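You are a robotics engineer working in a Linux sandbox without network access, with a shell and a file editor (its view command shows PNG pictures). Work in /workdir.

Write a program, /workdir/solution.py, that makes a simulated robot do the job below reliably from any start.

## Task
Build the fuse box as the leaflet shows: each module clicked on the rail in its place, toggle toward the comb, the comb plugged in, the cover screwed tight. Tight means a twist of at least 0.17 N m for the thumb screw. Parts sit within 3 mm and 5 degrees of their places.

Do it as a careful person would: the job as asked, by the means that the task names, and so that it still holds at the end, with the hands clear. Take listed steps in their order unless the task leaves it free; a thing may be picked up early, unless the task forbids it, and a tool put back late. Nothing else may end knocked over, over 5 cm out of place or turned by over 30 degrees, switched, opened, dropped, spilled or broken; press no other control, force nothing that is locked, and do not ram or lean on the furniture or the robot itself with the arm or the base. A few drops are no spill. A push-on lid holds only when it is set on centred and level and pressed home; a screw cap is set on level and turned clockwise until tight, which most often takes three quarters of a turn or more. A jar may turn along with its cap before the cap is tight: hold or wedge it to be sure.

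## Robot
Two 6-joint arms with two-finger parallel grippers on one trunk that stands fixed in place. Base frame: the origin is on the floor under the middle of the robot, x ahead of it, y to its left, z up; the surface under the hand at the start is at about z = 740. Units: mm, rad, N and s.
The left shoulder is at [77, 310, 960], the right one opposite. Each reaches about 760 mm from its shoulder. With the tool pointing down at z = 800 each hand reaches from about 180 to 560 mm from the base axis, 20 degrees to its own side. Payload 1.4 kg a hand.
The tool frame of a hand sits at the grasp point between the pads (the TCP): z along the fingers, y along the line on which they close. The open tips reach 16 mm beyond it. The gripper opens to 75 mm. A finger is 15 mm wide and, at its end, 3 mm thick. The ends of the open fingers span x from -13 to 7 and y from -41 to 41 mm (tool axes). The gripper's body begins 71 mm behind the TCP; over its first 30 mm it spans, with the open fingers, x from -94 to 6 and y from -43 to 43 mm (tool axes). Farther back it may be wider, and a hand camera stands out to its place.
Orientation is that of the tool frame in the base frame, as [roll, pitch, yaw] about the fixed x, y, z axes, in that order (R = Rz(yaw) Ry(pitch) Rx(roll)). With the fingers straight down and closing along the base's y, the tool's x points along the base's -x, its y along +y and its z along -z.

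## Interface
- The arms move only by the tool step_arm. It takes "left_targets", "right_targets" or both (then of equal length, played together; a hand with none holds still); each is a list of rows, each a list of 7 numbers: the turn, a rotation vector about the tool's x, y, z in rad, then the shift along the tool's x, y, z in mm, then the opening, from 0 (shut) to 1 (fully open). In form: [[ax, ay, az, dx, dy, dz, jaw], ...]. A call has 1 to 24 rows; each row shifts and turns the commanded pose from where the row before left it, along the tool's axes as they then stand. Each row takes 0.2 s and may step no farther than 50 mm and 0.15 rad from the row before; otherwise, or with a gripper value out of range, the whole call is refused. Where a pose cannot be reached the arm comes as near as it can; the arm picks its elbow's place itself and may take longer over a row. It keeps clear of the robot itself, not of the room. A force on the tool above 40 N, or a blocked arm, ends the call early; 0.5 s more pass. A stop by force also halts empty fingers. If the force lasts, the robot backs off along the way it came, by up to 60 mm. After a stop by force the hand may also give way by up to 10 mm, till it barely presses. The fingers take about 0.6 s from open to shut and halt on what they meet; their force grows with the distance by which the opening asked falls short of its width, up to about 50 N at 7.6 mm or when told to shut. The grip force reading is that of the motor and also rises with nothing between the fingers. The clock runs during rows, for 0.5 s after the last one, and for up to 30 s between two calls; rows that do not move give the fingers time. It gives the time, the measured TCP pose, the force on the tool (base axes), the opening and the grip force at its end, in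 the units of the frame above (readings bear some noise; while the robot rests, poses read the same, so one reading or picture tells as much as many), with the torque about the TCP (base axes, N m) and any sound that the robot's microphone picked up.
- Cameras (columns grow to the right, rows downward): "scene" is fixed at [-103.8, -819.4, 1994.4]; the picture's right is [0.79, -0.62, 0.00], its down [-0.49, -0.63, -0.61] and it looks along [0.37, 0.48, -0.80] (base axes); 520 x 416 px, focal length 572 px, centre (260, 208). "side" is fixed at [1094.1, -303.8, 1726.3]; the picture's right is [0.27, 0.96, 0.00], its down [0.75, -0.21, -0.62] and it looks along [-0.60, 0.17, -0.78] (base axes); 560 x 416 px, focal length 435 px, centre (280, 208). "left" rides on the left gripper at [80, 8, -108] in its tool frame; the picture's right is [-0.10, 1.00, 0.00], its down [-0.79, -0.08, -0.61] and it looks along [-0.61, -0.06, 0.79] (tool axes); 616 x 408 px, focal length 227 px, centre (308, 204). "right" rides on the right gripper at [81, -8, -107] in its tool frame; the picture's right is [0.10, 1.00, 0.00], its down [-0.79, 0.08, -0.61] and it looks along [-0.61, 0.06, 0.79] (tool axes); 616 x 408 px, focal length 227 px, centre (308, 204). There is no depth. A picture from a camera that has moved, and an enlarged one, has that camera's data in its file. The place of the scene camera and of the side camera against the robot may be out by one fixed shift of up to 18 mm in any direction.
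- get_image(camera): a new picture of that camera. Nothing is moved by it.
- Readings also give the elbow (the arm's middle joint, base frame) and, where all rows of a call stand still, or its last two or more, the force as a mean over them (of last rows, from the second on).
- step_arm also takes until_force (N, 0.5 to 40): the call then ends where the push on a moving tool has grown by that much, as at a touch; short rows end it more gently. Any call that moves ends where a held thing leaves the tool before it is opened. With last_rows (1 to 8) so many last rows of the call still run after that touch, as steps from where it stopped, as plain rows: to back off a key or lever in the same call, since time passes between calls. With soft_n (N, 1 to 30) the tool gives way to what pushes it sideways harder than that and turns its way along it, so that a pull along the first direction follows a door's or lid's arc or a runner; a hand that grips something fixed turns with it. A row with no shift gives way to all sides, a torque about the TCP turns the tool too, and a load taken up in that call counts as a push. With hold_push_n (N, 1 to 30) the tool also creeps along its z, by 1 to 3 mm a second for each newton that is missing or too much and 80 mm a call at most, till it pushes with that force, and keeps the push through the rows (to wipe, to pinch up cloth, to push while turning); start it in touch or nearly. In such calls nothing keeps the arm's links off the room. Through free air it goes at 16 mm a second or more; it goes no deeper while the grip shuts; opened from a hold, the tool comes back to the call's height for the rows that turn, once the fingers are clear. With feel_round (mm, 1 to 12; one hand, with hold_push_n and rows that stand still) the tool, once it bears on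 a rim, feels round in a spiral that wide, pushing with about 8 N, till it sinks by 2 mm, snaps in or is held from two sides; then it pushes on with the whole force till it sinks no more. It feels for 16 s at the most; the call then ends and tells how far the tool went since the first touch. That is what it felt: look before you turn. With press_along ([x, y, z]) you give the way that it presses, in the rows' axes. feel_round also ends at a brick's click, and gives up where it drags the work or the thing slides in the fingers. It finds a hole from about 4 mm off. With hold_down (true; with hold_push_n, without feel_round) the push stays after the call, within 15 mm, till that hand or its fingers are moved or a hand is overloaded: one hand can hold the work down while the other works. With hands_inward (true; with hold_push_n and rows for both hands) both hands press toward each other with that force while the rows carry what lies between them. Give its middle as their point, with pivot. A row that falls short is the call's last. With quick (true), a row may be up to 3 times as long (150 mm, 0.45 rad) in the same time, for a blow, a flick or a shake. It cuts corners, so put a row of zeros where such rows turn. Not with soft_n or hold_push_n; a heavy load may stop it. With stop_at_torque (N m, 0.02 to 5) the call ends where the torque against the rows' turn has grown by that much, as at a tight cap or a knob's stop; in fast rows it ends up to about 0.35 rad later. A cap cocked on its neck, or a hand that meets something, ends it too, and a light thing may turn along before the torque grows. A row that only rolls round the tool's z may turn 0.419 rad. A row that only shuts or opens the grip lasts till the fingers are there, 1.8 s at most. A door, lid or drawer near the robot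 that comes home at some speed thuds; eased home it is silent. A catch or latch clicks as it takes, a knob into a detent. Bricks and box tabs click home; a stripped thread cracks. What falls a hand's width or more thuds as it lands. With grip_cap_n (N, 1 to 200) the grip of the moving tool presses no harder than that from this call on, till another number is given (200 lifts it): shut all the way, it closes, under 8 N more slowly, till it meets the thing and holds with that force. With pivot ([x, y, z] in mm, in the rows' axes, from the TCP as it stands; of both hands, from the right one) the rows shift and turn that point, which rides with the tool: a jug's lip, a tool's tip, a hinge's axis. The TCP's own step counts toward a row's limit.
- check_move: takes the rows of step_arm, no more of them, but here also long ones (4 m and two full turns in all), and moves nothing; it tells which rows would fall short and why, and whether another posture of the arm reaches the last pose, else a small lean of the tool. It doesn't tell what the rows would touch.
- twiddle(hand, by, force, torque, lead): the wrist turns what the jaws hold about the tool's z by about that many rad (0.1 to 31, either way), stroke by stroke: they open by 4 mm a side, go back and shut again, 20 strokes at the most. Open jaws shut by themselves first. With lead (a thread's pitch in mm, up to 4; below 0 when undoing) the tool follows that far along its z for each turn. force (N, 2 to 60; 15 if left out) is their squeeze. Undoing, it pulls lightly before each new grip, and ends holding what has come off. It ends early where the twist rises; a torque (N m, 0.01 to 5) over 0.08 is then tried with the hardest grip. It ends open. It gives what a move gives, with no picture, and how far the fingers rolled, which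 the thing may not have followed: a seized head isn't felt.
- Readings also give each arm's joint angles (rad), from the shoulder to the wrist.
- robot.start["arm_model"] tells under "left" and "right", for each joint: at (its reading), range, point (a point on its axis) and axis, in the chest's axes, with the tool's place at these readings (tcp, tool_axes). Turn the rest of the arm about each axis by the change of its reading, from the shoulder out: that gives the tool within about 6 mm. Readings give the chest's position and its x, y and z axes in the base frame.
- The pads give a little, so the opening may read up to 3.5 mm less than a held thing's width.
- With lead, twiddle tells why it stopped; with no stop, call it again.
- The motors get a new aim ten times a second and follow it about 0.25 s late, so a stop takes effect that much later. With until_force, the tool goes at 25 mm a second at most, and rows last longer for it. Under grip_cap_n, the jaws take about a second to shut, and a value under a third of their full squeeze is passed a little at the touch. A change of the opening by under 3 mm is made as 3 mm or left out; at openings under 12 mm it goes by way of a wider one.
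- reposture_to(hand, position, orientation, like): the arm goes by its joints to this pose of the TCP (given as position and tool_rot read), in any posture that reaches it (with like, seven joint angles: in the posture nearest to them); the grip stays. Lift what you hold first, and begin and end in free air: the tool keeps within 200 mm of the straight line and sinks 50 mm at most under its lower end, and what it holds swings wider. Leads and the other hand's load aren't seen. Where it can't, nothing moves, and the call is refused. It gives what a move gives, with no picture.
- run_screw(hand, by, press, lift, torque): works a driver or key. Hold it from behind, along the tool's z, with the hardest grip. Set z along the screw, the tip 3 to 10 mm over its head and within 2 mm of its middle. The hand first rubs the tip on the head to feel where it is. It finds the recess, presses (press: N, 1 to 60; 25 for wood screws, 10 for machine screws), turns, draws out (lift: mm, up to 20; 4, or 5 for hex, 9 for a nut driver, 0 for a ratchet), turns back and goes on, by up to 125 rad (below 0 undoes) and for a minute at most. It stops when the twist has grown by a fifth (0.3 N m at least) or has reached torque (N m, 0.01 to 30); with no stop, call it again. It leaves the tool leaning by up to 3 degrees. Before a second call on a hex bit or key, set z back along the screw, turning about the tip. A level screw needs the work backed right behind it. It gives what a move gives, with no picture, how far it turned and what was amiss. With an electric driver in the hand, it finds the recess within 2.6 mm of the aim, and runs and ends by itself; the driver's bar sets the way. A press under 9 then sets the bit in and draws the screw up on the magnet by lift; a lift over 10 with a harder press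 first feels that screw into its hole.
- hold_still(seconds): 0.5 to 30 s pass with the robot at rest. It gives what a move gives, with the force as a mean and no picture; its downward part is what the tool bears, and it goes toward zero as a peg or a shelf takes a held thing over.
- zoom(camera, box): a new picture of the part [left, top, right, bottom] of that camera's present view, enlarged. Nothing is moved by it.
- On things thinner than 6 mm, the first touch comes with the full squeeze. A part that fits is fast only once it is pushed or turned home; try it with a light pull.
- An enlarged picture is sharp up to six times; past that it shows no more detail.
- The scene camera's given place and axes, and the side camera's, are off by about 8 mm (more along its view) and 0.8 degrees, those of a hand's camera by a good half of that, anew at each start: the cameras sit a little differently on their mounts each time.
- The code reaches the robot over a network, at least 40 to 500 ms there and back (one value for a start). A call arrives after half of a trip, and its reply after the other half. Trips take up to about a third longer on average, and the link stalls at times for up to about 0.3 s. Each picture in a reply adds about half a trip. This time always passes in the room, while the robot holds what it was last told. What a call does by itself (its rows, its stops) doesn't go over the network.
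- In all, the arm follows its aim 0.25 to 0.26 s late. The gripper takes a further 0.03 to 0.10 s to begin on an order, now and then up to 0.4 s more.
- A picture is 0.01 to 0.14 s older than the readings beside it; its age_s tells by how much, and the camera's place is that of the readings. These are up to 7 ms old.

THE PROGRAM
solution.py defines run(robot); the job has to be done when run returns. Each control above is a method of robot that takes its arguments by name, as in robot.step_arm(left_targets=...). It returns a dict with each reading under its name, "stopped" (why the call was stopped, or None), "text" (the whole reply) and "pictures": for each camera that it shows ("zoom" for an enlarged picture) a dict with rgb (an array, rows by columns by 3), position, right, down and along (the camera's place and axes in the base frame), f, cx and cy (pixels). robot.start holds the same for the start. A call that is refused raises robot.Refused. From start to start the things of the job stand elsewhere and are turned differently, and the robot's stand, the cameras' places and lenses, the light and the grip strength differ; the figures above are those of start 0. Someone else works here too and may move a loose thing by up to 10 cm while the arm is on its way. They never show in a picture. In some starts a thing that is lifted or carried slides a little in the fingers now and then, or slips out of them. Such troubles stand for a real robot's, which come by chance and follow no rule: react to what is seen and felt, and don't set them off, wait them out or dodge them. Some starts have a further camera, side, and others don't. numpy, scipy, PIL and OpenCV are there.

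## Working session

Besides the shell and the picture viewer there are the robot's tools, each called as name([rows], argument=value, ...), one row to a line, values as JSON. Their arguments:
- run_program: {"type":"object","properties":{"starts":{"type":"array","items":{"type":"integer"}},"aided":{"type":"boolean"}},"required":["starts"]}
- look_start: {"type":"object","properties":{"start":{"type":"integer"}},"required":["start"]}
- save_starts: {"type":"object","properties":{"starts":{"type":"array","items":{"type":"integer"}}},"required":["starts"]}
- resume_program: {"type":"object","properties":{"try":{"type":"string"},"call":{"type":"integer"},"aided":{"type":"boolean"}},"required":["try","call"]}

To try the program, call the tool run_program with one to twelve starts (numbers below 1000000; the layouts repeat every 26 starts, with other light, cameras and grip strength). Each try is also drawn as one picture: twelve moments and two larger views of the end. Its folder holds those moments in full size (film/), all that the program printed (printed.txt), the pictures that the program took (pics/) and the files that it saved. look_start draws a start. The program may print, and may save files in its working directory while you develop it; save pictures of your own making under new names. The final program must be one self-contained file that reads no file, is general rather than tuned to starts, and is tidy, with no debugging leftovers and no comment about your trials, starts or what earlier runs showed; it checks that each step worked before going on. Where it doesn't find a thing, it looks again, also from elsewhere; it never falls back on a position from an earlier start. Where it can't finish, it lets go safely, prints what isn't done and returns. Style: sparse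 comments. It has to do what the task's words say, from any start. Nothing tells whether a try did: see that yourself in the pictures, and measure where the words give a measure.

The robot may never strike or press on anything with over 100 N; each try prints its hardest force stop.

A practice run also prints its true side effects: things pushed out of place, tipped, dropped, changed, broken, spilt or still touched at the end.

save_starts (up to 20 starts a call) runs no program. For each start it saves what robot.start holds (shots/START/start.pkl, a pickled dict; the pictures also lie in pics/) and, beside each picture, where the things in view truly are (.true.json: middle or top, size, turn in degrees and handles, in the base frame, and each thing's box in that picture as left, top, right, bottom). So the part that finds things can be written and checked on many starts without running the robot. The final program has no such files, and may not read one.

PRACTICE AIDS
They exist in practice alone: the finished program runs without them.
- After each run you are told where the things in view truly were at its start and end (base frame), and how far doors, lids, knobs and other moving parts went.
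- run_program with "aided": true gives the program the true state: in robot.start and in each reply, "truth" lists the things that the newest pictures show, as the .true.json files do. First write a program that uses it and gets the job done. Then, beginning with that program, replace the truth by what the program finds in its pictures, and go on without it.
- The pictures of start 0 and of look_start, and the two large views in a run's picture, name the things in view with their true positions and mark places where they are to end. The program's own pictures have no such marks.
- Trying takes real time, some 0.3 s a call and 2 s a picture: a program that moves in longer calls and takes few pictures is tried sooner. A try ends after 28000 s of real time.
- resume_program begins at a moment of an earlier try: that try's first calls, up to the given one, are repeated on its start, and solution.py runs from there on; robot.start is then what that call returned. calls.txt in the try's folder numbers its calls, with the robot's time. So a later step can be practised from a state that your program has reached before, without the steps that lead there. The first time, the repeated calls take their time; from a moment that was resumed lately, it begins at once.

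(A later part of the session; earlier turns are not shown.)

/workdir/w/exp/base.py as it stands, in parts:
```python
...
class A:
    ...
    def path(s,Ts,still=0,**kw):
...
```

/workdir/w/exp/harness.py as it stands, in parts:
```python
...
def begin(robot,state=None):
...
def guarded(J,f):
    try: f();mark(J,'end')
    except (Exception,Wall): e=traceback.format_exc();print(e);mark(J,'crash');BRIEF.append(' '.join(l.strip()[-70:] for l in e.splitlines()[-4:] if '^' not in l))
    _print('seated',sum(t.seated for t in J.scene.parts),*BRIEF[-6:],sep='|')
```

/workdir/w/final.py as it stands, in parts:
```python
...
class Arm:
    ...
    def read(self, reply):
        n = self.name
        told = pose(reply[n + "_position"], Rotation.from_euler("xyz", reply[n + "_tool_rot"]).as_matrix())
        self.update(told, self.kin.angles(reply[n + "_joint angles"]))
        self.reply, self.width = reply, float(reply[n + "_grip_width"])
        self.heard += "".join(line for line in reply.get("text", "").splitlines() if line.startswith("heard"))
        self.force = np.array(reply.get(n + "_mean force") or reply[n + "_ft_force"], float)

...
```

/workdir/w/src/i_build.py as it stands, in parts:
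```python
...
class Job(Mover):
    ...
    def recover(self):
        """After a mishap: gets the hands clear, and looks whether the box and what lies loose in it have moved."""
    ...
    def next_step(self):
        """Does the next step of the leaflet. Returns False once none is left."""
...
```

```bash
cd /workdir/w; diff -ru src_bak11 src --exclude=__pycache__ | head -500; cat build.py; cat stub.py; cat exp/harness.py
```

```text
diff -ru '--exclude=__pycache__' src_bak11/f_scene.py src/f_scene.py
--- src_bak11/f_scene.py	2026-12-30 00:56:49.850577450 +0000
+++ src/f_scene.py	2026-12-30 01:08:22.501901849 +0000
@@ -194,6 +194,16 @@
         self.calibration = Calibration(self.arms, self.box)
         self.assembly = BOX
 
+    def forget(self):
+        """Drops the calibration and all poses."""
+        self.calibration = Calibration(self.arms, self.box)
+        for arm in self.arms:
+            arm.offset, arm.mount = np.zeros(6), arm.told_mount
+        for thing in self.things:
+            thing.shunned, thing.missed, thing.blind = [], [], []
+            if thing.T is not None:
+                thing.lose(thing.T)
+
     def place_of(self, thing):
         for arm in self.arms:
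             if arm.part is thing:
@@ -226,10 +236,16 @@
     def see_box(self, view, mm=6.0, least=0.35):
         """Fits the box in a view and updates the calibration. Returns the box's pose as that view shows it."""
         box, others = self.box, self.loose(2.0)
-        best, seen = 0.0, None
-        for mm in (max(mm, min(60, 2.5 * self.calibration.doubt(view, box.middle))), 45):
-            tries = shifted_guesses(view, self.assembly, box.T, mm, (0, -4, 4), others)[:2] + [box.T] if mm > 9 else [box.T]
-            best, seen = max([(best, seen)] + [self.fit_box(view, T, min(mm, 12), others) for T in tries], key=lambda f: f[0])
+        best, seen, doubt = 0.0, None, self.calibration.doubt(view, box.middle)
+        searches = [(max(mm, min(60, 2.5 * doubt)), 0), (45, 0)]
+        if doubt > 8:  # an arm that is not yet calibrated may also be mistaken about its height
+            searches += [(60, z) for z in (18, -18, 36, -36, 54, -54)]
+        for mm, z in searches:
+            near = shift(z=z) @ box.T
+            tries = shifted_guesses(view, self.assembly, near, mm, (0, -4, 4), others)[:2] + [near] if mm > 9 else [near]
+            score, guess = max((self.fit_box(view, T, min(mm, 12), others) for T in tries), key=lambda f: f[0])
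+            if score > max(best, 0.47 if z else 0):
+                best, seen = score, guess
             if best > 0.47:
                 break
         if best < least:
@@ -519,25 +535,25 @@
                     if score < thing.clarity and not self.track(view, thing, 12):
                         thing.lose(thing.T)
 
-    def sweep(self, views, thing, near, facing, others):
+    def sweep(self, views, thing, near, facing, others, level=TABLE):
         """The likeliest poses, view by view, of a large thing that stands on the table near a place."""
-        near = np.array([*near[:2], TABLE + BOARD])
+        near = np.array([*near[:2], level + BOARD])
         for view in views:
             if view.inside(view.project(near), -100):
                 finder = Finder(view, thing.shape, near, 50)
-                tries = [finder.slide(thing.resting(rot(Z * (facing + deg * DEG)), near[:2] + (x, y)), others)
+                tries = [finder.slide(thing.resting(rot(Z * (facing + deg * DEG)), near[:2] + (x, y), level), others)
                          for x, y, deg in itertools.product((-80, 0, 80), (-80, 0, 80), range(-20, 21, 5))]
                 for _, T in sorted(tries, key=lambda f: -f[0])[:4]:
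                     yield view, T
 
     def detect_box(self, views):
         best = 0.35
-        for near in itertools.product((620, 400), (0, -200, 200)):
-            for view, T in self.sweep(views, self.box, near, -math.pi / 2, []):
+        for x, y, z in itertools.product((620, 400), (0, -200, 200), (0, 30, -30)):
+            for view, T in self.sweep(views, self.box, (x, y), -math.pi / 2, [], TABLE + z):
                 score, guess = self.fit_box(view, T, 14, [])
                 if score > best:
                     best, self.box.T = score, levelled(guess.T)
-            if self.box.T is not None:
+            if best > (0.35 if z < 0 else 0.5):
                 break
         print("detect box", round(best, 2))
 
diff -ru '--exclude=__pycache__' src_bak11/g_plan.py src/g_plan.py
--- src_bak11/g_plan.py	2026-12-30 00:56:49.850741030 +0000
+++ src/g_plan.py	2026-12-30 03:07:22.294208133 +0000
@@ -55,7 +55,9 @@
     **{shape: module_pinches(17.5) for shape in BREAKERS.values()},
     **{shape: [((x, 0, 17), Y, 11.9, (4, 0), abs(x) / 20, x == 0) for x in (0, -24, 24)]
        + [((x, 0, 14), Z, 28, (2.5,), 1 + abs(x) / 20, False) for x in (0, -24, 24)]
-       + [((0, 0, 7), Y, 11.9, (7,), 2, False), ((0, 0, 21), X, 70, (7,), 9, False), ((0, 0, 14), X, 70, (3,), 9, False)] for shape in BARS.values()},
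+       + [((x, y, 14), Z, 28, (2,), 5, False) for x in (0, -24, 24) for y in (-3, 3)]
+       + [((0, y, 14), X, 70, (3 - abs(y) / 3,), 9 + abs(y), False) for y in (0, -3, 3)]
+       + [((0, 0, 7), Y, 11.9, (7,), 2, False), ((0, 0, 21), X, 70, (7,), 9, False)] for shape in BARS.values()},
 }
 
 
@@ -200,13 +202,14 @@
         obstacles, own = self.obstacles(self.arms[0], [thing], alone=True), [(thing.shape, thing.T)]
         skin, level, options = apply(thing.T, thing.shape.skin), self.scene.ground(thing.middle[None])[0], []
         home = heading((400, math.copysign(250, thing.middle[1]), 0) - thing.middle) / DEG
+        outward = heading(thing.middle - self.arms[int(thing.middle[1] < 0)].kin.points[0]) / DEG
         for deg, length in itertools.product((0, -30, 30, -60, 60, -90, 90), (50, 30)):
             way = rot(Z * (home + deg) * DEG) @ X
             if any(clearance([(thing.shape, shift(*share * length * way + 5 * Z) @ thing.T)], obstacles, 3) < 2 for share in (0.5, 1)):
                 continue
-            for tilt, roll, hook in itertools.product(range(0, 56, 8), range(0, 360, 90), (8, 3, -5)):
+            for facing, tilt, roll, hook in itertools.product({home + deg + 180, outward}, range(0, 56, 8), range(0, 360, 90), (8, 3, -5)):
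                 tip = thing.middle + (((skin - thing.middle) @ way).min() - hook) * way
-                T = pointing((*tip[:2], level + 7), home + deg + 180, tilt, roll) @ shift(z=-16)
+                T = pointing((*tip[:2], level + 7), facing, tilt, roll) @ shift(z=-16)
                 while (depth := clearance([(fingers(4), T)], own, 1)) < 0:
                     T = shift(z=0.5 - depth) @ T
                 for arm in self.arms:
diff -ru '--exclude=__pycache__' src_bak11/h_job.py src/h_job.py
--- src_bak11/h_job.py	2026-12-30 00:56:49.850665050 +0000
+++ src/h_job.py	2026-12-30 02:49:48.456876396 +0000
@@ -5,7 +5,7 @@
 class Handler:
     """Finds parts, and picks them up, sets them down and passes them from hand to hand."""
 
-    GRIP, NARROW = 48.0, 4.0
+    GRIP, NARROW, ASKEW = 48.0, 4.0, 15 * DEG
     SCANS = ((-25, 270, 1000, 0, 45), (-5, 310, 1090, 20, 45), (30, 410, 1030, 15, 45), (-5, 380, 1040, 15, -45))
     MORE_SCANS = ((35, 300, 1030, 0, -30), (-45, 330, 1040, 10, -40), (-30, 450, 1020, 25, 0), (10, 470, 1020, 25, 0), (0, 220, 1030, 0, 0))
 
@@ -207,6 +207,9 @@
     def close(self, arm, thing, pinch, T):
         """Shuts the fingers on a part at a pose, and takes the part to have lined up with them."""
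         table, jaw = self.planner.grasps(thing), arm.jaw
+        if angle_between(arm.T[:3, 1], T[:3, :3] @ table.G[pinch, :3, 1]) > self.ASKEW:  # the part needs time to turn into line
+            for width in np.arange(jaw - 4, max(12, table.width[pinch] + 2), -4):
+                arm.grip(float(width))
         if arm.grip(0, grip_cap_n=self.GRIP):
             arm.grip(0)
         print("closed", thing.name, arm.width, "of", table.width[pinch])
@@ -312,7 +315,7 @@
         self.see_grip(taker)
         self.park(giver)
 
-    def unblock(self, thing):
+    def unblock(self, thing, keep_clear):
         """Moves away a part that leaves no room to take hold of another. Returns whether there was one."""
         planner = self.planner
         blockers = [t for t in self.scene.parts if t is not thing and t.T is not None and not (t.seated or t.fast)]
@@ -327,6 +330,7 @@
         arm, tool = steps[0].arm, steps[0].tool
         hand = [body for back in (0, 75) for body in planner.limbs(arm, arm.kin.reach(tool @ shift(z=-back), arm.offset))]
         zone = [(shape, T, 0) for shape, T in hand + [(Shape([block(110, 110, (-60, 200), "any")]), pose(thing.middle))]]
+        zone += keep_clear or []
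         for blocker in blockers:
             if planner.chain(blocker, zone):
                 print("unblock", blocker.name, [t.name for t in blockers])
@@ -385,7 +389,7 @@
             if steps is None:
                 if remedies:
                     remedies.pop(0)(thing)
-                elif not self.unblock(thing):
+                elif not self.unblock(thing, keep_clear):
                     if self.planner.bold and not self.rake(thing):
                         raise Trouble(f"found no way to handle the {thing.name}")
                     self.planner.bold = True
diff -ru '--exclude=__pycache__' src_bak11/i_build.py src/i_build.py
--- src_bak11/i_build.py	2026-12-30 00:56:49.850768520 +0000
+++ src/i_build.py	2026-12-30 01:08:22.502426730 +0000
@@ -420,6 +420,17 @@
             if arm.part and arm.mishaps % 2 == 0:  # it may not lie in the fingers as it seems to
                 self.put_down(arm)
 
+    def start_over(self):
+        """Surveys anew, since a false sighting may be what keeps the first step from working."""
+        for arm in sorted(self.arms, key=lambda a: a.part is None):
+            self.back_off(arm)
+            if arm.part:
+                self.put_down(arm)
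+        for arm in self.arms:
+            self.park(arm)
+        self.scene.forget()
+        self.surveyed, self.station = False, None
+
     def next_step(self):
         """Does the next step of the leaflet. Returns False once none is left."""
         scene = self.scene
@@ -438,14 +449,17 @@
 
     def build(self):
         """Fits the parts in the leaflet's order, and tries again after a mishap."""
-        mishaps, shaken = collections.Counter(), False
+        mishaps, shaken, patience = collections.Counter(), False, 3
         while max(mishaps.values(), default=0) < 12:
             stage = sum(t.seated for t in self.scene.parts)
             self.planner.mishaps = mishaps[stage]
             try:
-                if shaken:
-                    shaken = False
+                if stage == 0 and mishaps[0] > patience:
+                    patience = mishaps[0] + 3
+                    self.start_over()
+                elif shaken:
                     self.recover()
+                shaken = False
                 if not self.next_step():
                     return
             except Exception as why:
import ast,glob,re,sys
KEEP=('Trying again','While finishing','Not done')
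out=[]
for f in sorted(glob.glob('/workdir/w/src/?_*.py')):
    src=open(f).read();lines=src.split('\n');drop=set()
    def debug(n):
        return isinstance(n,ast.Expr) and isinstance(n.value,ast.Call) and getattr(n.value.func,'id','') in('print','snap') and not any(k in ast.get_source_segment(src,n) for k in KEEP)
    for n in ast.walk(ast.parse(src)):
        if debug(n) or isinstance(n,ast.ImportFrom) and n.module[1:2]=='_': drop|=set(range(n.lineno,n.end_lineno+1))
    text='\n'.join(l for k,l in enumerate(lines,1) if k not in drop and not l.endswith('#D'))
    out.append(text.replace('TROUBLE ','').strip('\n'))
text='\n\n\n'.join(out)+'\n'
tree=ast.parse(text)
for fn in ast.walk(tree):
    if isinstance(fn,ast.FunctionDef):
        st={n.id for n in ast.walk(fn) if isinstance(n,ast.Name) and isinstance(n.ctx,ast.Store)}|{a.arg for a in fn.args.args}
        ld={n.id for n in ast.walk(fn) if isinstance(n,ast.Name) and isinstance(n.ctx,ast.Load)}
        un=st-ld-{'_','self'}
        if un: print('unused in',fn.name,un)
names=[n.name for n in ast.walk(tree) if isinstance(n,(ast.FunctionDef,ast.ClassDef))]+[t.id for n in tree.body if isinstance(n,ast.Assign) for x in n.targets for t in ast.walk(x) if isinstance(t,ast.Name)]
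names+=[n.attr for n in ast.walk(tree) if isinstance(n,ast.Attribute) and isinstance(n.ctx,ast.Store)]
for n in sorted(set(names)):
    if len(re.findall(r'\b'+n+r'\b',text))<2 and n!='run': print('never used',n)
open(sys.argv[1] if len(sys.argv)>1 else '/workdir/w/final.py','w').write(text)
print(len(text.split('\n')),'lines; longest',max(map(len,text.split('\n'))))
import sys;sys.path[:0]=['/workdir/w/exp']
from harness import *
def run(robot): begin(robot);J=Job(R[0]);guarded(J,lambda:(J.build(),J.finish()))
import sys,pickle,time,os,json,traceback,builtins,glob,io
os.environ['OMP_NUM_THREADS']='1'
sys.path[:0]=['/workdir/w/src','/workdir/w','/workdir/w/exp']
import importlib
TOP=importlib.import_module(sorted(os.path.basename(f)[:-3] for f in glob.glob('/workdir/w/src/?_*.py'))[-1])
globals().update({k:v for k,v in vars(TOP).items() if not k.startswith('__')})
np.set_printoptions(precision=1,suppress=True,linewidth=190)
SHAPES={k:v for k,v in vars(TOP).items() if isinstance(v,Shape)}
SHAPES.update({'BRK'+k:v for k,v in BREAKERS.items()});SHAPES.update({'BAR'+k:v for k,v in BARS.items()})
class Wall(BaseException): pass
class Proxy:
    def __init__(s,r,n=0): s.r,s.n,s.start,s.Refused,s.t,s.truth=r,n,r.start,r.Refused,r.start['t'],r.start.get('truth')
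    def __getattr__(s,k):
        f=getattr(s.r,k)
        def call(**a):
            if time.time()-T0>LIMIT[0]: raise Wall('wall limit')
            s.n+=1;o=f(**a);s.t=o.get('t',s.t);s.last=o
            if o.get('truth'): s.truth=o['truth']
            h=[l for l in o['text'].splitlines() if l.startswith('heard')]
            if h: print(*h)
            if k not in('step_arm','zoom','get_image','reposture_to'): print(k,[l for l in o['text'].splitlines() if not l.startswith(('t:','left','right','chest'))])
            return o
        return call
R=[None];T0=time.time();LIMIT=[5400]
class P(pickle.Pickler):
    def persistent_id(s,o):
        if isinstance(o,Proxy): return 'robot'
        if isinstance(o,Shape):
            for k,v in SHAPES.items():
                if v is o: return k
            for k,v in FINGERS.items():
                if v is o: return k
            if o.solids[0] is BOX.solids[0]: return ['ALL',[(s.corners.tolist(),s.paint,s.flat,s.plain) for s in o.solids[1:]]]
class U(pickle.Unpickler):
    def find_class(s,m,n): return getattr(TOP,n) if m[1:2]=='_' else super().find_class(m,n)
    def persistent_load(s,k): return Shape((BOX.solids[:1] if k[0]=='ALL' else BOX.solids)+[Solid(c,list(PAINTS)[p],f,l) for c,p,f,l in k[1]]) if isinstance(k,list) else R[0] if k=='robot' else SHAPES[k] if isinstance(k,str) else fingers(2*k[0],2*k[1])
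def dump(o,f):
    with open(f,'wb') as h: P(h).dump(o)
def undump(f): return U(open(f,'rb')).load()
def mark(job,name=''):
    for a in job.arms: a.reply=None
    t,job.planner.tables=job.planner.tables,{}
    dump((job,R[0].n),f'state{R[0].n}.pkl');job.planner.tables=t;print('== STATE',name,'t',R[0].t,'cpu',time.process_time(),'wall',time.time()-T0)
_print=builtins.print
LOGF=[None];BRIEF=[]
def _p(*a,**k):
    if LOGF[0] is None: LOGF[0]=open('log.txt','w')
    a=[round(float(x),2) if isinstance(x,(float,np.floating)) else x for x in a]
    _print(f'[{R[0].n}]' if R[0] else '',*a,**k,flush=True,file=LOGF[0])
    if str(a[0]).startswith(('TROUBLE','STOP')): BRIEF.append(f'[{R[0].n}]'+' '.join(map(str,a)).replace('TROUBLE Trying again:','')[:70])
def draw(view,items,name=''):
    k=1.0 if view.size[0]>900 else 1.5
    im=cv2.resize(view.rgb,None,fx=k,fy=k,interpolation=cv2.INTER_CUBIC)
    for shape,T,others in items:
        o=Outline(view,shape,T,others,most=300)
        if not o.count: continue
        o.measure(view,0,3); s=np.max(o.fits*np.exp(-.5*(o.offsets/1.2)**2),1)
        for p,q in zip((o.uv+.5)*k-.5,s): cv2.circle(im,(int(p[0]*16),int(p[1]*16)),14,(0,255,0) if q>.3 else (255,0,255),-1,cv2.LINE_AA,4)
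    cv2.putText(im,name,(5,22),0,.7,(255,255,0),2);return im
LOG={}
def snap(view,items,name=''):
    n=getattr(view,'n',R[0].n);v=copy.copy(view);v.arm=None;v._levels=[];v._blobs={};v.eye=Guess(view.eye.T);v.rgb=cv2.imencode('.png',view.rgb)[1]
    os.makedirs('v',exist_ok=True);dump((v,items,name),f'v/{n:04d}_{name.replace(" ","_")}.pkl')
def wrap_(cls,name,after):
    f=getattr(cls,name)
    def g(s,*a,**k):
        o=f(s,*a,**k);after(s,o,*a);return o
    setattr(cls,name,g)
def hook():
    builtins.snap=snap
    builtins.print=_p
    fs=Arm.send
    def send(s,aims,*a,**k):
        m0,a0,l0=s.motors.copy(),s.aim.copy(),s.lead.copy();o=fs(s,aims,*a,**k)
        with open('moves.pkl','ab') as h: pickle.dump((R[0].n,s.name,sys._getframe(1).f_code.co_name,s.part and s.part.name,m0,a0,np.array(aims),s.motors,s.aim,l0,s.force,o),h)
        return o
    Arm.send=send
    wrap_(Job,'install',lambda s,o,t:mark(s,t.name))
    fb=Job.recover
    def bo(s):
        mark(s,'trouble');fb(s)
    Job.recover=bo
    wrap_(Job,'survey',lambda s,o:(setattr(s,'surveyed',True),mark(s,'survey')))
    wrap_(Arm,'view',lambda s,o,*a:setattr(o,'n',R[0].n))
    wrap_(Scene,'track',lambda s,o,v,t,*a:snap(v,[(t.shape,t.T,s.solids([t],1.))],'track '+t.name))
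    wrap_(Scene,'see_box',lambda s,o,v,*a:snap(v,[(s.assembly,s.box.T if o is None else o,s.loose(2.))],'box'))
    f=Scene.see_held
    def g(s,v):
        o=f(s,v);snap(v,[(v.arm.part.shape,v.eye.T@inv(v.arm.mount)@v.arm.grasp,[])],'held');return o
    Scene.see_held=g
    wrap_(Scene,'accept',lambda s,o,vs,t,*a:len(vs)<4 and [snap(v,[(t.shape,t.T,s.solids([t],1.))] if t.T is not None else [],'find '+t.name) for v in vs])
def begin(robot,state=None):
    R[0]=Proxy(robot);hook()
    if state is None: return None
    job,R[0].n=undump('/workdir/runs/'+state+'.pkl');job.__class__=Job;job.surveyed=True
    class F: start=pickle.load(open('/workdir/shots/0/start.pkl','rb'))
    fresh=Job(F)
    for a,b in zip([job,job.scene,job.planner]+job.arms+job.scene.things,[fresh,fresh.scene,fresh.planner]+fresh.arms+fresh.scene.things):
        for k,v in vars(b).items():
            if k not in vars(a) or k in('rests','mark','weight'): setattr(a,k,v)
    for a,b in zip(job.scene.things,fresh.scene.things):
        if a.goal is not None: a.goal=min((t.goal for t in fresh.scene.parts if t.name==a.name),key=lambda g:gap(g,a.goal)[0])
    job.scene.seat(job.scene.bars[0],job.scene.bars[0].seated)
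    for a in job.arms:
        m=a.kin.forward(a.motors);a.read(robot.start);d=gap(m,a.kin.forward(a.motors));print('resume gap',a.name,d[0],a.width)
        if d[0]>3: a.resync(a.motors)
    return job
def report(S):
    for t in S.things:
        if t.T is not None: print('  ',t.name,t.middle,'up',t.T[2,:3].round(1),'yaw',heading(t.T[:3,0])/DEG)
        else: print('  ',t.name,'MISSING')
def rel(a,goal):
    E=inv(goal@a.grasp)@a.T@a.grasp;return np.r_[E[:3,3],rotvec(E)/DEG]

def guarded(J,f):
    try: f();mark(J,'end')
    except (Exception,Wall): e=traceback.format_exc();print(e);mark(J,'crash');BRIEF.append(' '.join(l.strip()[-70:] for l in e.splitlines()[-4:] if '^' not in l))
    _print('seated',sum(t.seated for t in J.scene.parts),*BRIEF[-6:],sep='|')
```

```bash
cd /workdir; ls runs/056_start82/*.pkl runs/056_start56/*.pkl; cat > solution.py <<'E'
import sys;sys.path.insert(0,'/workdir/w/exp')
from harness import *
def run(robot):
    LIMIT[0]=900
    J=begin(robot,'056_start82/state448')
    def f():
        J.recover()
        for k in range(5):
            if J.scene.bars[0].seated: break
            try: J.next_step()
            except Trouble as why:
                print('TROUBLE',why); J.planner.mishaps+=1; J.recover()
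    guarded(J,f)
E
sed -n 395,520p w/src/i_build.py
```

```text
runs/056_start56/moves.pkl
runs/056_start56/state159.pkl
runs/056_start56/state406.pkl
runs/056_start56/state412.pkl
runs/056_start56/state418.pkl
runs/056_start56/state514.pkl
runs/056_start56/state548.pkl
runs/056_start56/state619.pkl
runs/056_start56/state629.pkl
runs/056_start56/state729.pkl
runs/056_start56/state732.pkl
runs/056_start56/state742.pkl
runs/056_start56/state752.pkl
runs/056_start56/state768.pkl
runs/056_start82/moves.pkl
runs/056_start82/state232.pkl
runs/056_start82/state238.pkl
runs/056_start82/state244.pkl
runs/056_start82/state340.pkl
runs/056_start82/state370.pkl
runs/056_start82/state438.pkl
runs/056_start82/state448.pkl
runs/056_start82/state548.pkl
runs/056_start82/state551.pkl
runs/056_start82/state561.pkl
runs/056_start82/state571.pkl
runs/056_start82/state587.pkl
runs/056_start82/state86.pkl
        if thing is scene.screws[0] and all(t.T is not None for t in scene.screws) and not self.holder(thing):
            if thing.middle[1] < scene.screws[1].middle[1]:
                self.swap(thing)
        step = self.bring(thing)
        if thing in scene.bars:
            self.fit_bar(step)
        elif thing in scene.screws:
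            self.fit_screw(step)
        elif thing is scene.comb:
            self.fit_comb(step)
        elif thing is scene.cover:
            self.fit_cover(step)
        else:
            self.fit_module(step)

    def recover(self):
        """After a mishap: gets the hands clear, and looks whether the box and what lies loose in it have moved."""
        scene = self.scene
        for arm in sorted(self.arms, key=lambda a: a.part is None):
            self.back_off(arm)
        if scene.box.T is not None:
            self.find_box()
            self.doubted = [t for t in scene.bars + [scene.comb] if t.seated and not scene.cover.seated]
        for arm in self.arms:
            arm.mishaps += 1
            if arm.part and arm.mishaps % 2 == 0:  # it may not lie in the fingers as it seems to
                self.put_down(arm)

    def start_over(self):
        """Surveys anew, since a false sighting may be what keeps the first step from working."""
        for arm in sorted(self.arms, key=lambda a: a.part is None):
            self.back_off(arm)
            if arm.part:
                self.put_down(arm)
        for arm in self.arms:
            self.park(arm)
        self.scene.forget()
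        self.surveyed, self.station = False, None

    def next_step(self):
        """Does the next step of the leaflet. Returns False once none is left."""
        scene = self.scene
        if not self.surveyed:
            self.survey()
            self.surveyed = True
        thing = next((t for t in scene.parts if not t.seated), None)
        for arm in self.arms:
            if arm.part not in (None, thing):
                self.put_down(arm)
        if thing is scene.cover and self.doubted and not self.holder(thing) and not self.covered():
            self.review(self.doubted.pop())
        elif thing:
            self.install(thing)
        return thing is not None

    def build(self):
        """Fits the parts in the leaflet's order, and tries again after a mishap."""
        mishaps, shaken, patience = collections.Counter(), False, 3
        while max(mishaps.values(), default=0) < 12:
            stage = sum(t.seated for t in self.scene.parts)
            self.planner.mishaps = mishaps[stage]
            try:
                if stage == 0 and mishaps[0] > patience:
                    patience = mishaps[0] + 3
                    self.start_over()
                elif shaken:
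                    self.recover()
                shaken = False
                if not self.next_step():
                    return
            except Exception as why:
                if not isinstance(why, Trouble): print("TROUBLE crash", __import__("traceback").format_exc())
                print(f"TROUBLE Trying again: {why}.")
                mishaps[stage] += 1
                shaken = True

    def finish(self):
        """Puts down what is still held, takes the hands clear and tells what is not done."""
        for action, arm in itertools.product((self.put_down, self.back_off, self.park), self.arms):
            try:
                if arm.part or action != self.put_down:
                    action(arm)
            except Exception as why:
                print(f"TROUBLE While finishing: {why}.")
        left = [t.name for t in self.scene.parts if not t.seated]
        print("Not done: " + ", ".join(left) + "." if left else "The fuse box is built.")


def run(robot):
    job = Job(robot)
    job.build()
    job.finish()
```

resume_program(try="056_start82", call=448)

```text
start 82: the program ran to its end; ended at 944 s after 120 calls; force stops 0; side effects: none; picture: runs/062_start82/film.png
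truly, at the start (base frame, mm): fuse box middle [670.0, -120.0, 785.0], turned -90.0 degrees; neutral bar middle [742.0, 405.0, 754.0], turned -76.0 degrees; earth bar middle [615.0, 123.0, 754.0], turned -57.0 degrees; busbar comb middle [462.0, -179.0, 749.0], turned 84.0 degrees; fuse box cover middle [560.0, -567.0, 788.0], turned -176.0 degrees; earth leakage module middle [497.0, 48.0, 758.0], turned -128.0 degrees; rail breaker middle [459.0, 220.0, 792.0], turned -89.0 degrees; rail breaker middle [458.0, 364.0, 792.0], turned -89.0 degrees; rail breaker middle [576.0, 269.0, 792.0], turned -89.0 degrees; rail breaker middle [576.0, 221.0, 792.0], turned -89.0 degrees; rail breaker middle [458.0, 316.0, 792.0], turned -89.0 degrees; rail breaker middle [459.0, 268.0, 792.0], turned -89.0 degrees; thumb screw middle [387.0, -103.0, 755.0], turned 95.0 degrees; thumb screw middle [387.0, -213.0, 755.0], turned 146.0 degrees; breaker board middle [554.0, 293.0, 749.0], turned -89.0 degrees
truly, at the end (base frame, mm): fuse box middle [349.0, -3.0, 785.0], turned -94.0 degrees; neutral bar middle [410.0, 39.0, 776.0], turned 86.0 degrees; earth bar middle [615.0, 123.0, 754.0], turned -57.0 degrees; busbar comb middle [335.0, -278.0, 749.0], turned -1.0 degrees; fuse box cover middle [560.0, -567.0, 788.0], turned -176.0 degrees; earth leakage module middle [353.0, 469.0, 758.0], turned -82.0 degrees; rail breaker middle [458.0, 220.0, 792.0], turned -90.0 degrees; rail breaker middle [458.0, 364.0, 792.0], turned -90.0 degrees; rail breaker middle [575.0, 268.0, 792.0], turned -90.0 degrees; rail breaker middle [575.0, 220.0, 792.0], turned -90.0 degrees; rail breaker middle [458.0, 316.0, 792.0], turned -90.0 degrees; rail breaker middle [458.0, 268.0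, 792.0], turned -90.0 degrees; thumb screw middle [346.0, 232.0, 755.0], turned 141.0 degrees; thumb screw middle [348.0, 349.0, 755.0], turned 149.0 degrees; breaker board middle [553.0, 292.0, 749.0], turned -90.0 degrees; cover board middle [548.0, -464.0, 754.0], turned -79.0 degrees
seated|1
```

```bash
cd /workdir; grep -E "TROUBLE|rake|closed|STATE|unblock" runs/062_start82/log.txt | head -30; sed -i 's#056_start82/state448#056_start56/state629#' solution.py
```

```text
[448] == STATE trouble t 751.1 cpu 0.49 wall 85.3
[471] closed blue bar 28.3 of 28.0
[509] closed blue bar 27.0 of 28.0
[533] closed blue bar 11.0 of 11.9
[568] == STATE blue bar t 943.6 cpu 19.67 wall 268.9
[568] == STATE end t 943.6 cpu 19.68 wall 268.9
```

resume_program(try="056_start56", call=629)

```text
start 56: the program ran to its end; ended at 1279 s after 202 calls; force stops 0; side effects: none; picture: runs/063_start56/film.png
truly, at the start (base frame, mm): fuse box middle [670.0, -120.0, 785.0], turned -90.0 degrees; neutral bar middle [742.0, 405.0, 754.0], turned -76.0 degrees; earth bar middle [615.0, 123.0, 754.0], turned -57.0 degrees; busbar comb middle [462.0, -179.0, 749.0], turned 84.0 degrees; fuse box cover middle [560.0, -567.0, 788.0], turned -176.0 degrees; earth leakage module middle [497.0, 48.0, 758.0], turned -128.0 degrees; rail breaker middle [459.0, 220.0, 792.0], turned -89.0 degrees; rail breaker middle [458.0, 364.0, 792.0], turned -89.0 degrees; rail breaker middle [576.0, 269.0, 792.0], turned -89.0 degrees; rail breaker middle [576.0, 221.0, 792.0], turned -89.0 degrees; rail breaker middle [458.0, 316.0, 792.0], turned -89.0 degrees; rail breaker middle [459.0, 268.0, 792.0], turned -89.0 degrees; thumb screw middle [387.0, -103.0, 755.0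], turned 95.0 degrees; thumb screw middle [387.0, -213.0, 755.0], turned 146.0 degrees; cover board middle [548.0, -464.0, 754.0], turned -79.0 degrees; breaker board middle [554.0, 293.0, 749.0], turned -89.0 degrees
truly, at the end (base frame, mm): fuse box middle [351.0, -7.0, 785.0], turned -94.0 degrees; neutral bar middle [412.0, 35.0, 776.0], turned 86.0 degrees; earth bar middle [615.0, 123.0, 754.0], turned -57.0 degrees; busbar comb middle [336.0, -277.0, 749.0], turned -1.0 degrees; fuse box cover middle [560.0, -567.0, 788.0], turned -176.0 degrees; earth leakage module middle [355.0, 469.0, 758.0], turned -81.0 degrees; rail breaker middle [459.0, 220.0, 792.0], turned -89.0 degrees; rail breaker middle [458.0, 364.0, 792.0], turned -89.0 degrees; rail breaker middle [576.0, 269.0, 792.0], turned -89.0 degrees; rail breaker middle [576.0, 221.0, 792.0], turned -89.0 degrees; rail breaker middle [458.0, 316.0, 792.0], turned -89.0 degrees; rail breaker middle [459.0, 268.0, 792.0], turned -89.0 degrees; thumb screw middle [349.0, 250.0, 752.0], turned 173.0 degrees; thumb screw middle [295.0, 325.0, 752.0], turned -138.0 degrees; breaker board middle [554.0, 293.0, 749.0], turned -89.0 degrees; cover board middle [548.0, -464.0, 754.0], turned -79.0 degrees
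seated|1|[657]TROUBLE the fingers missed the blue bar
```

```bash
cd /workdir; cp -r w/src w/src_bak12; python3 w/build.py && cp w/final.py w/final_v3.py && cp w/final.py solution.py; python3 -c "
import ast;ast.parse(open('solution.py').read())
import solution"; grep -nE "print\(|snap\(|open\(|import |#" solution.py | head -90; rm -rf __pycache__
```

```text
3035 lines; longest 148
1:import collections
2:import contextlib
3:import copy
4:import itertools
5:import math
7:import cv2
8:import numpy as np
9:from scipy.spatial import ConvexHull
10:from scipy.spatial.transform import Rotation
17:# ---------------------------------------------------------------- rigid poses
101:# ---------------------------------------------------------------- kinematics
183:        stretch = np.maximum(q[..., 2] - low[2] - 0.11, -0.45 - hand)  # with the hand bent down the arm does not stretch as far
200:# ---------------------------------------------------------------- solid models
202:# Paint: chroma (red-green, yellow-blue), the share of it left in glare, and the range of brightness.
223:    b = np.where((b > 245) & (r < 185), np.maximum(b, 1.45 * g), b)  # an overexposed blue turns cyan
357:# ---------------------------------------------------------------- the things of the job
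358:# Each is modelled as it sits in the finished box: x along the rail, y toward the bars, z up.
451:# ---------------------------------------------------------------- pictures and model fitting
744:    if shape is SCREW and score > 0.2:  # one that stands on its head has the same outline from above
746:    if shape is COMB:  # any dark strip passes for its handle
825:# ---------------------------------------------------------------- arms
1072:# ---------------------------------------------------------------- what is where
1076:CLEAR, FAINT = 0.3, 0.18  # how well a part has to show from close by, as a rule and in bad light
1309:        if doubt > 8:  # an arm that is not yet calibrated may also be mistaken about its height
1429:                if shape is SCREW:  # too little of it shows to tell its distance
1432:                if by_handle:  # seen from above, its height and lean do not show
1676:# ---------------------------------------------------------------- grasps
1744:# ---------------------------------------------------------------- planning
1860:        leans += [Y * deg for deg in (7, 14, 21, 28, 35) if thing.middle[0] < 270]  # to reach under the trunk
2084:# ---------------------------------------------------------------- moving parts about
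2261:                if min(gap(thing.T @ S, planned)[0] for S in thing.spins) < 12:  # it is there, but glare hides it from this side
2289:        if angle_between(arm.T[:3, 1], T[:3, :3] @ table.G[pinch, :3, 1]) > self.ASKEW:  # the part needs time to turn into line
2485:# ---------------------------------------------------------------- bringing the box within reach
2567:# ---------------------------------------------------------------- the job
2707:        if -6 < off[2] < 0:  # it cannot lie deeper than its seat, and one view tells depth poorly
2969:            if arm.part and arm.mishaps % 2 == 0:  # it may not lie in the fingers as it seems to
3015:                print(f"Trying again: {why}.")
3026:                print(f"While finishing: {why}.")
3028:        print("Not done: " + ", ".join(left) + "." if left else "The fuse box is built.")
```

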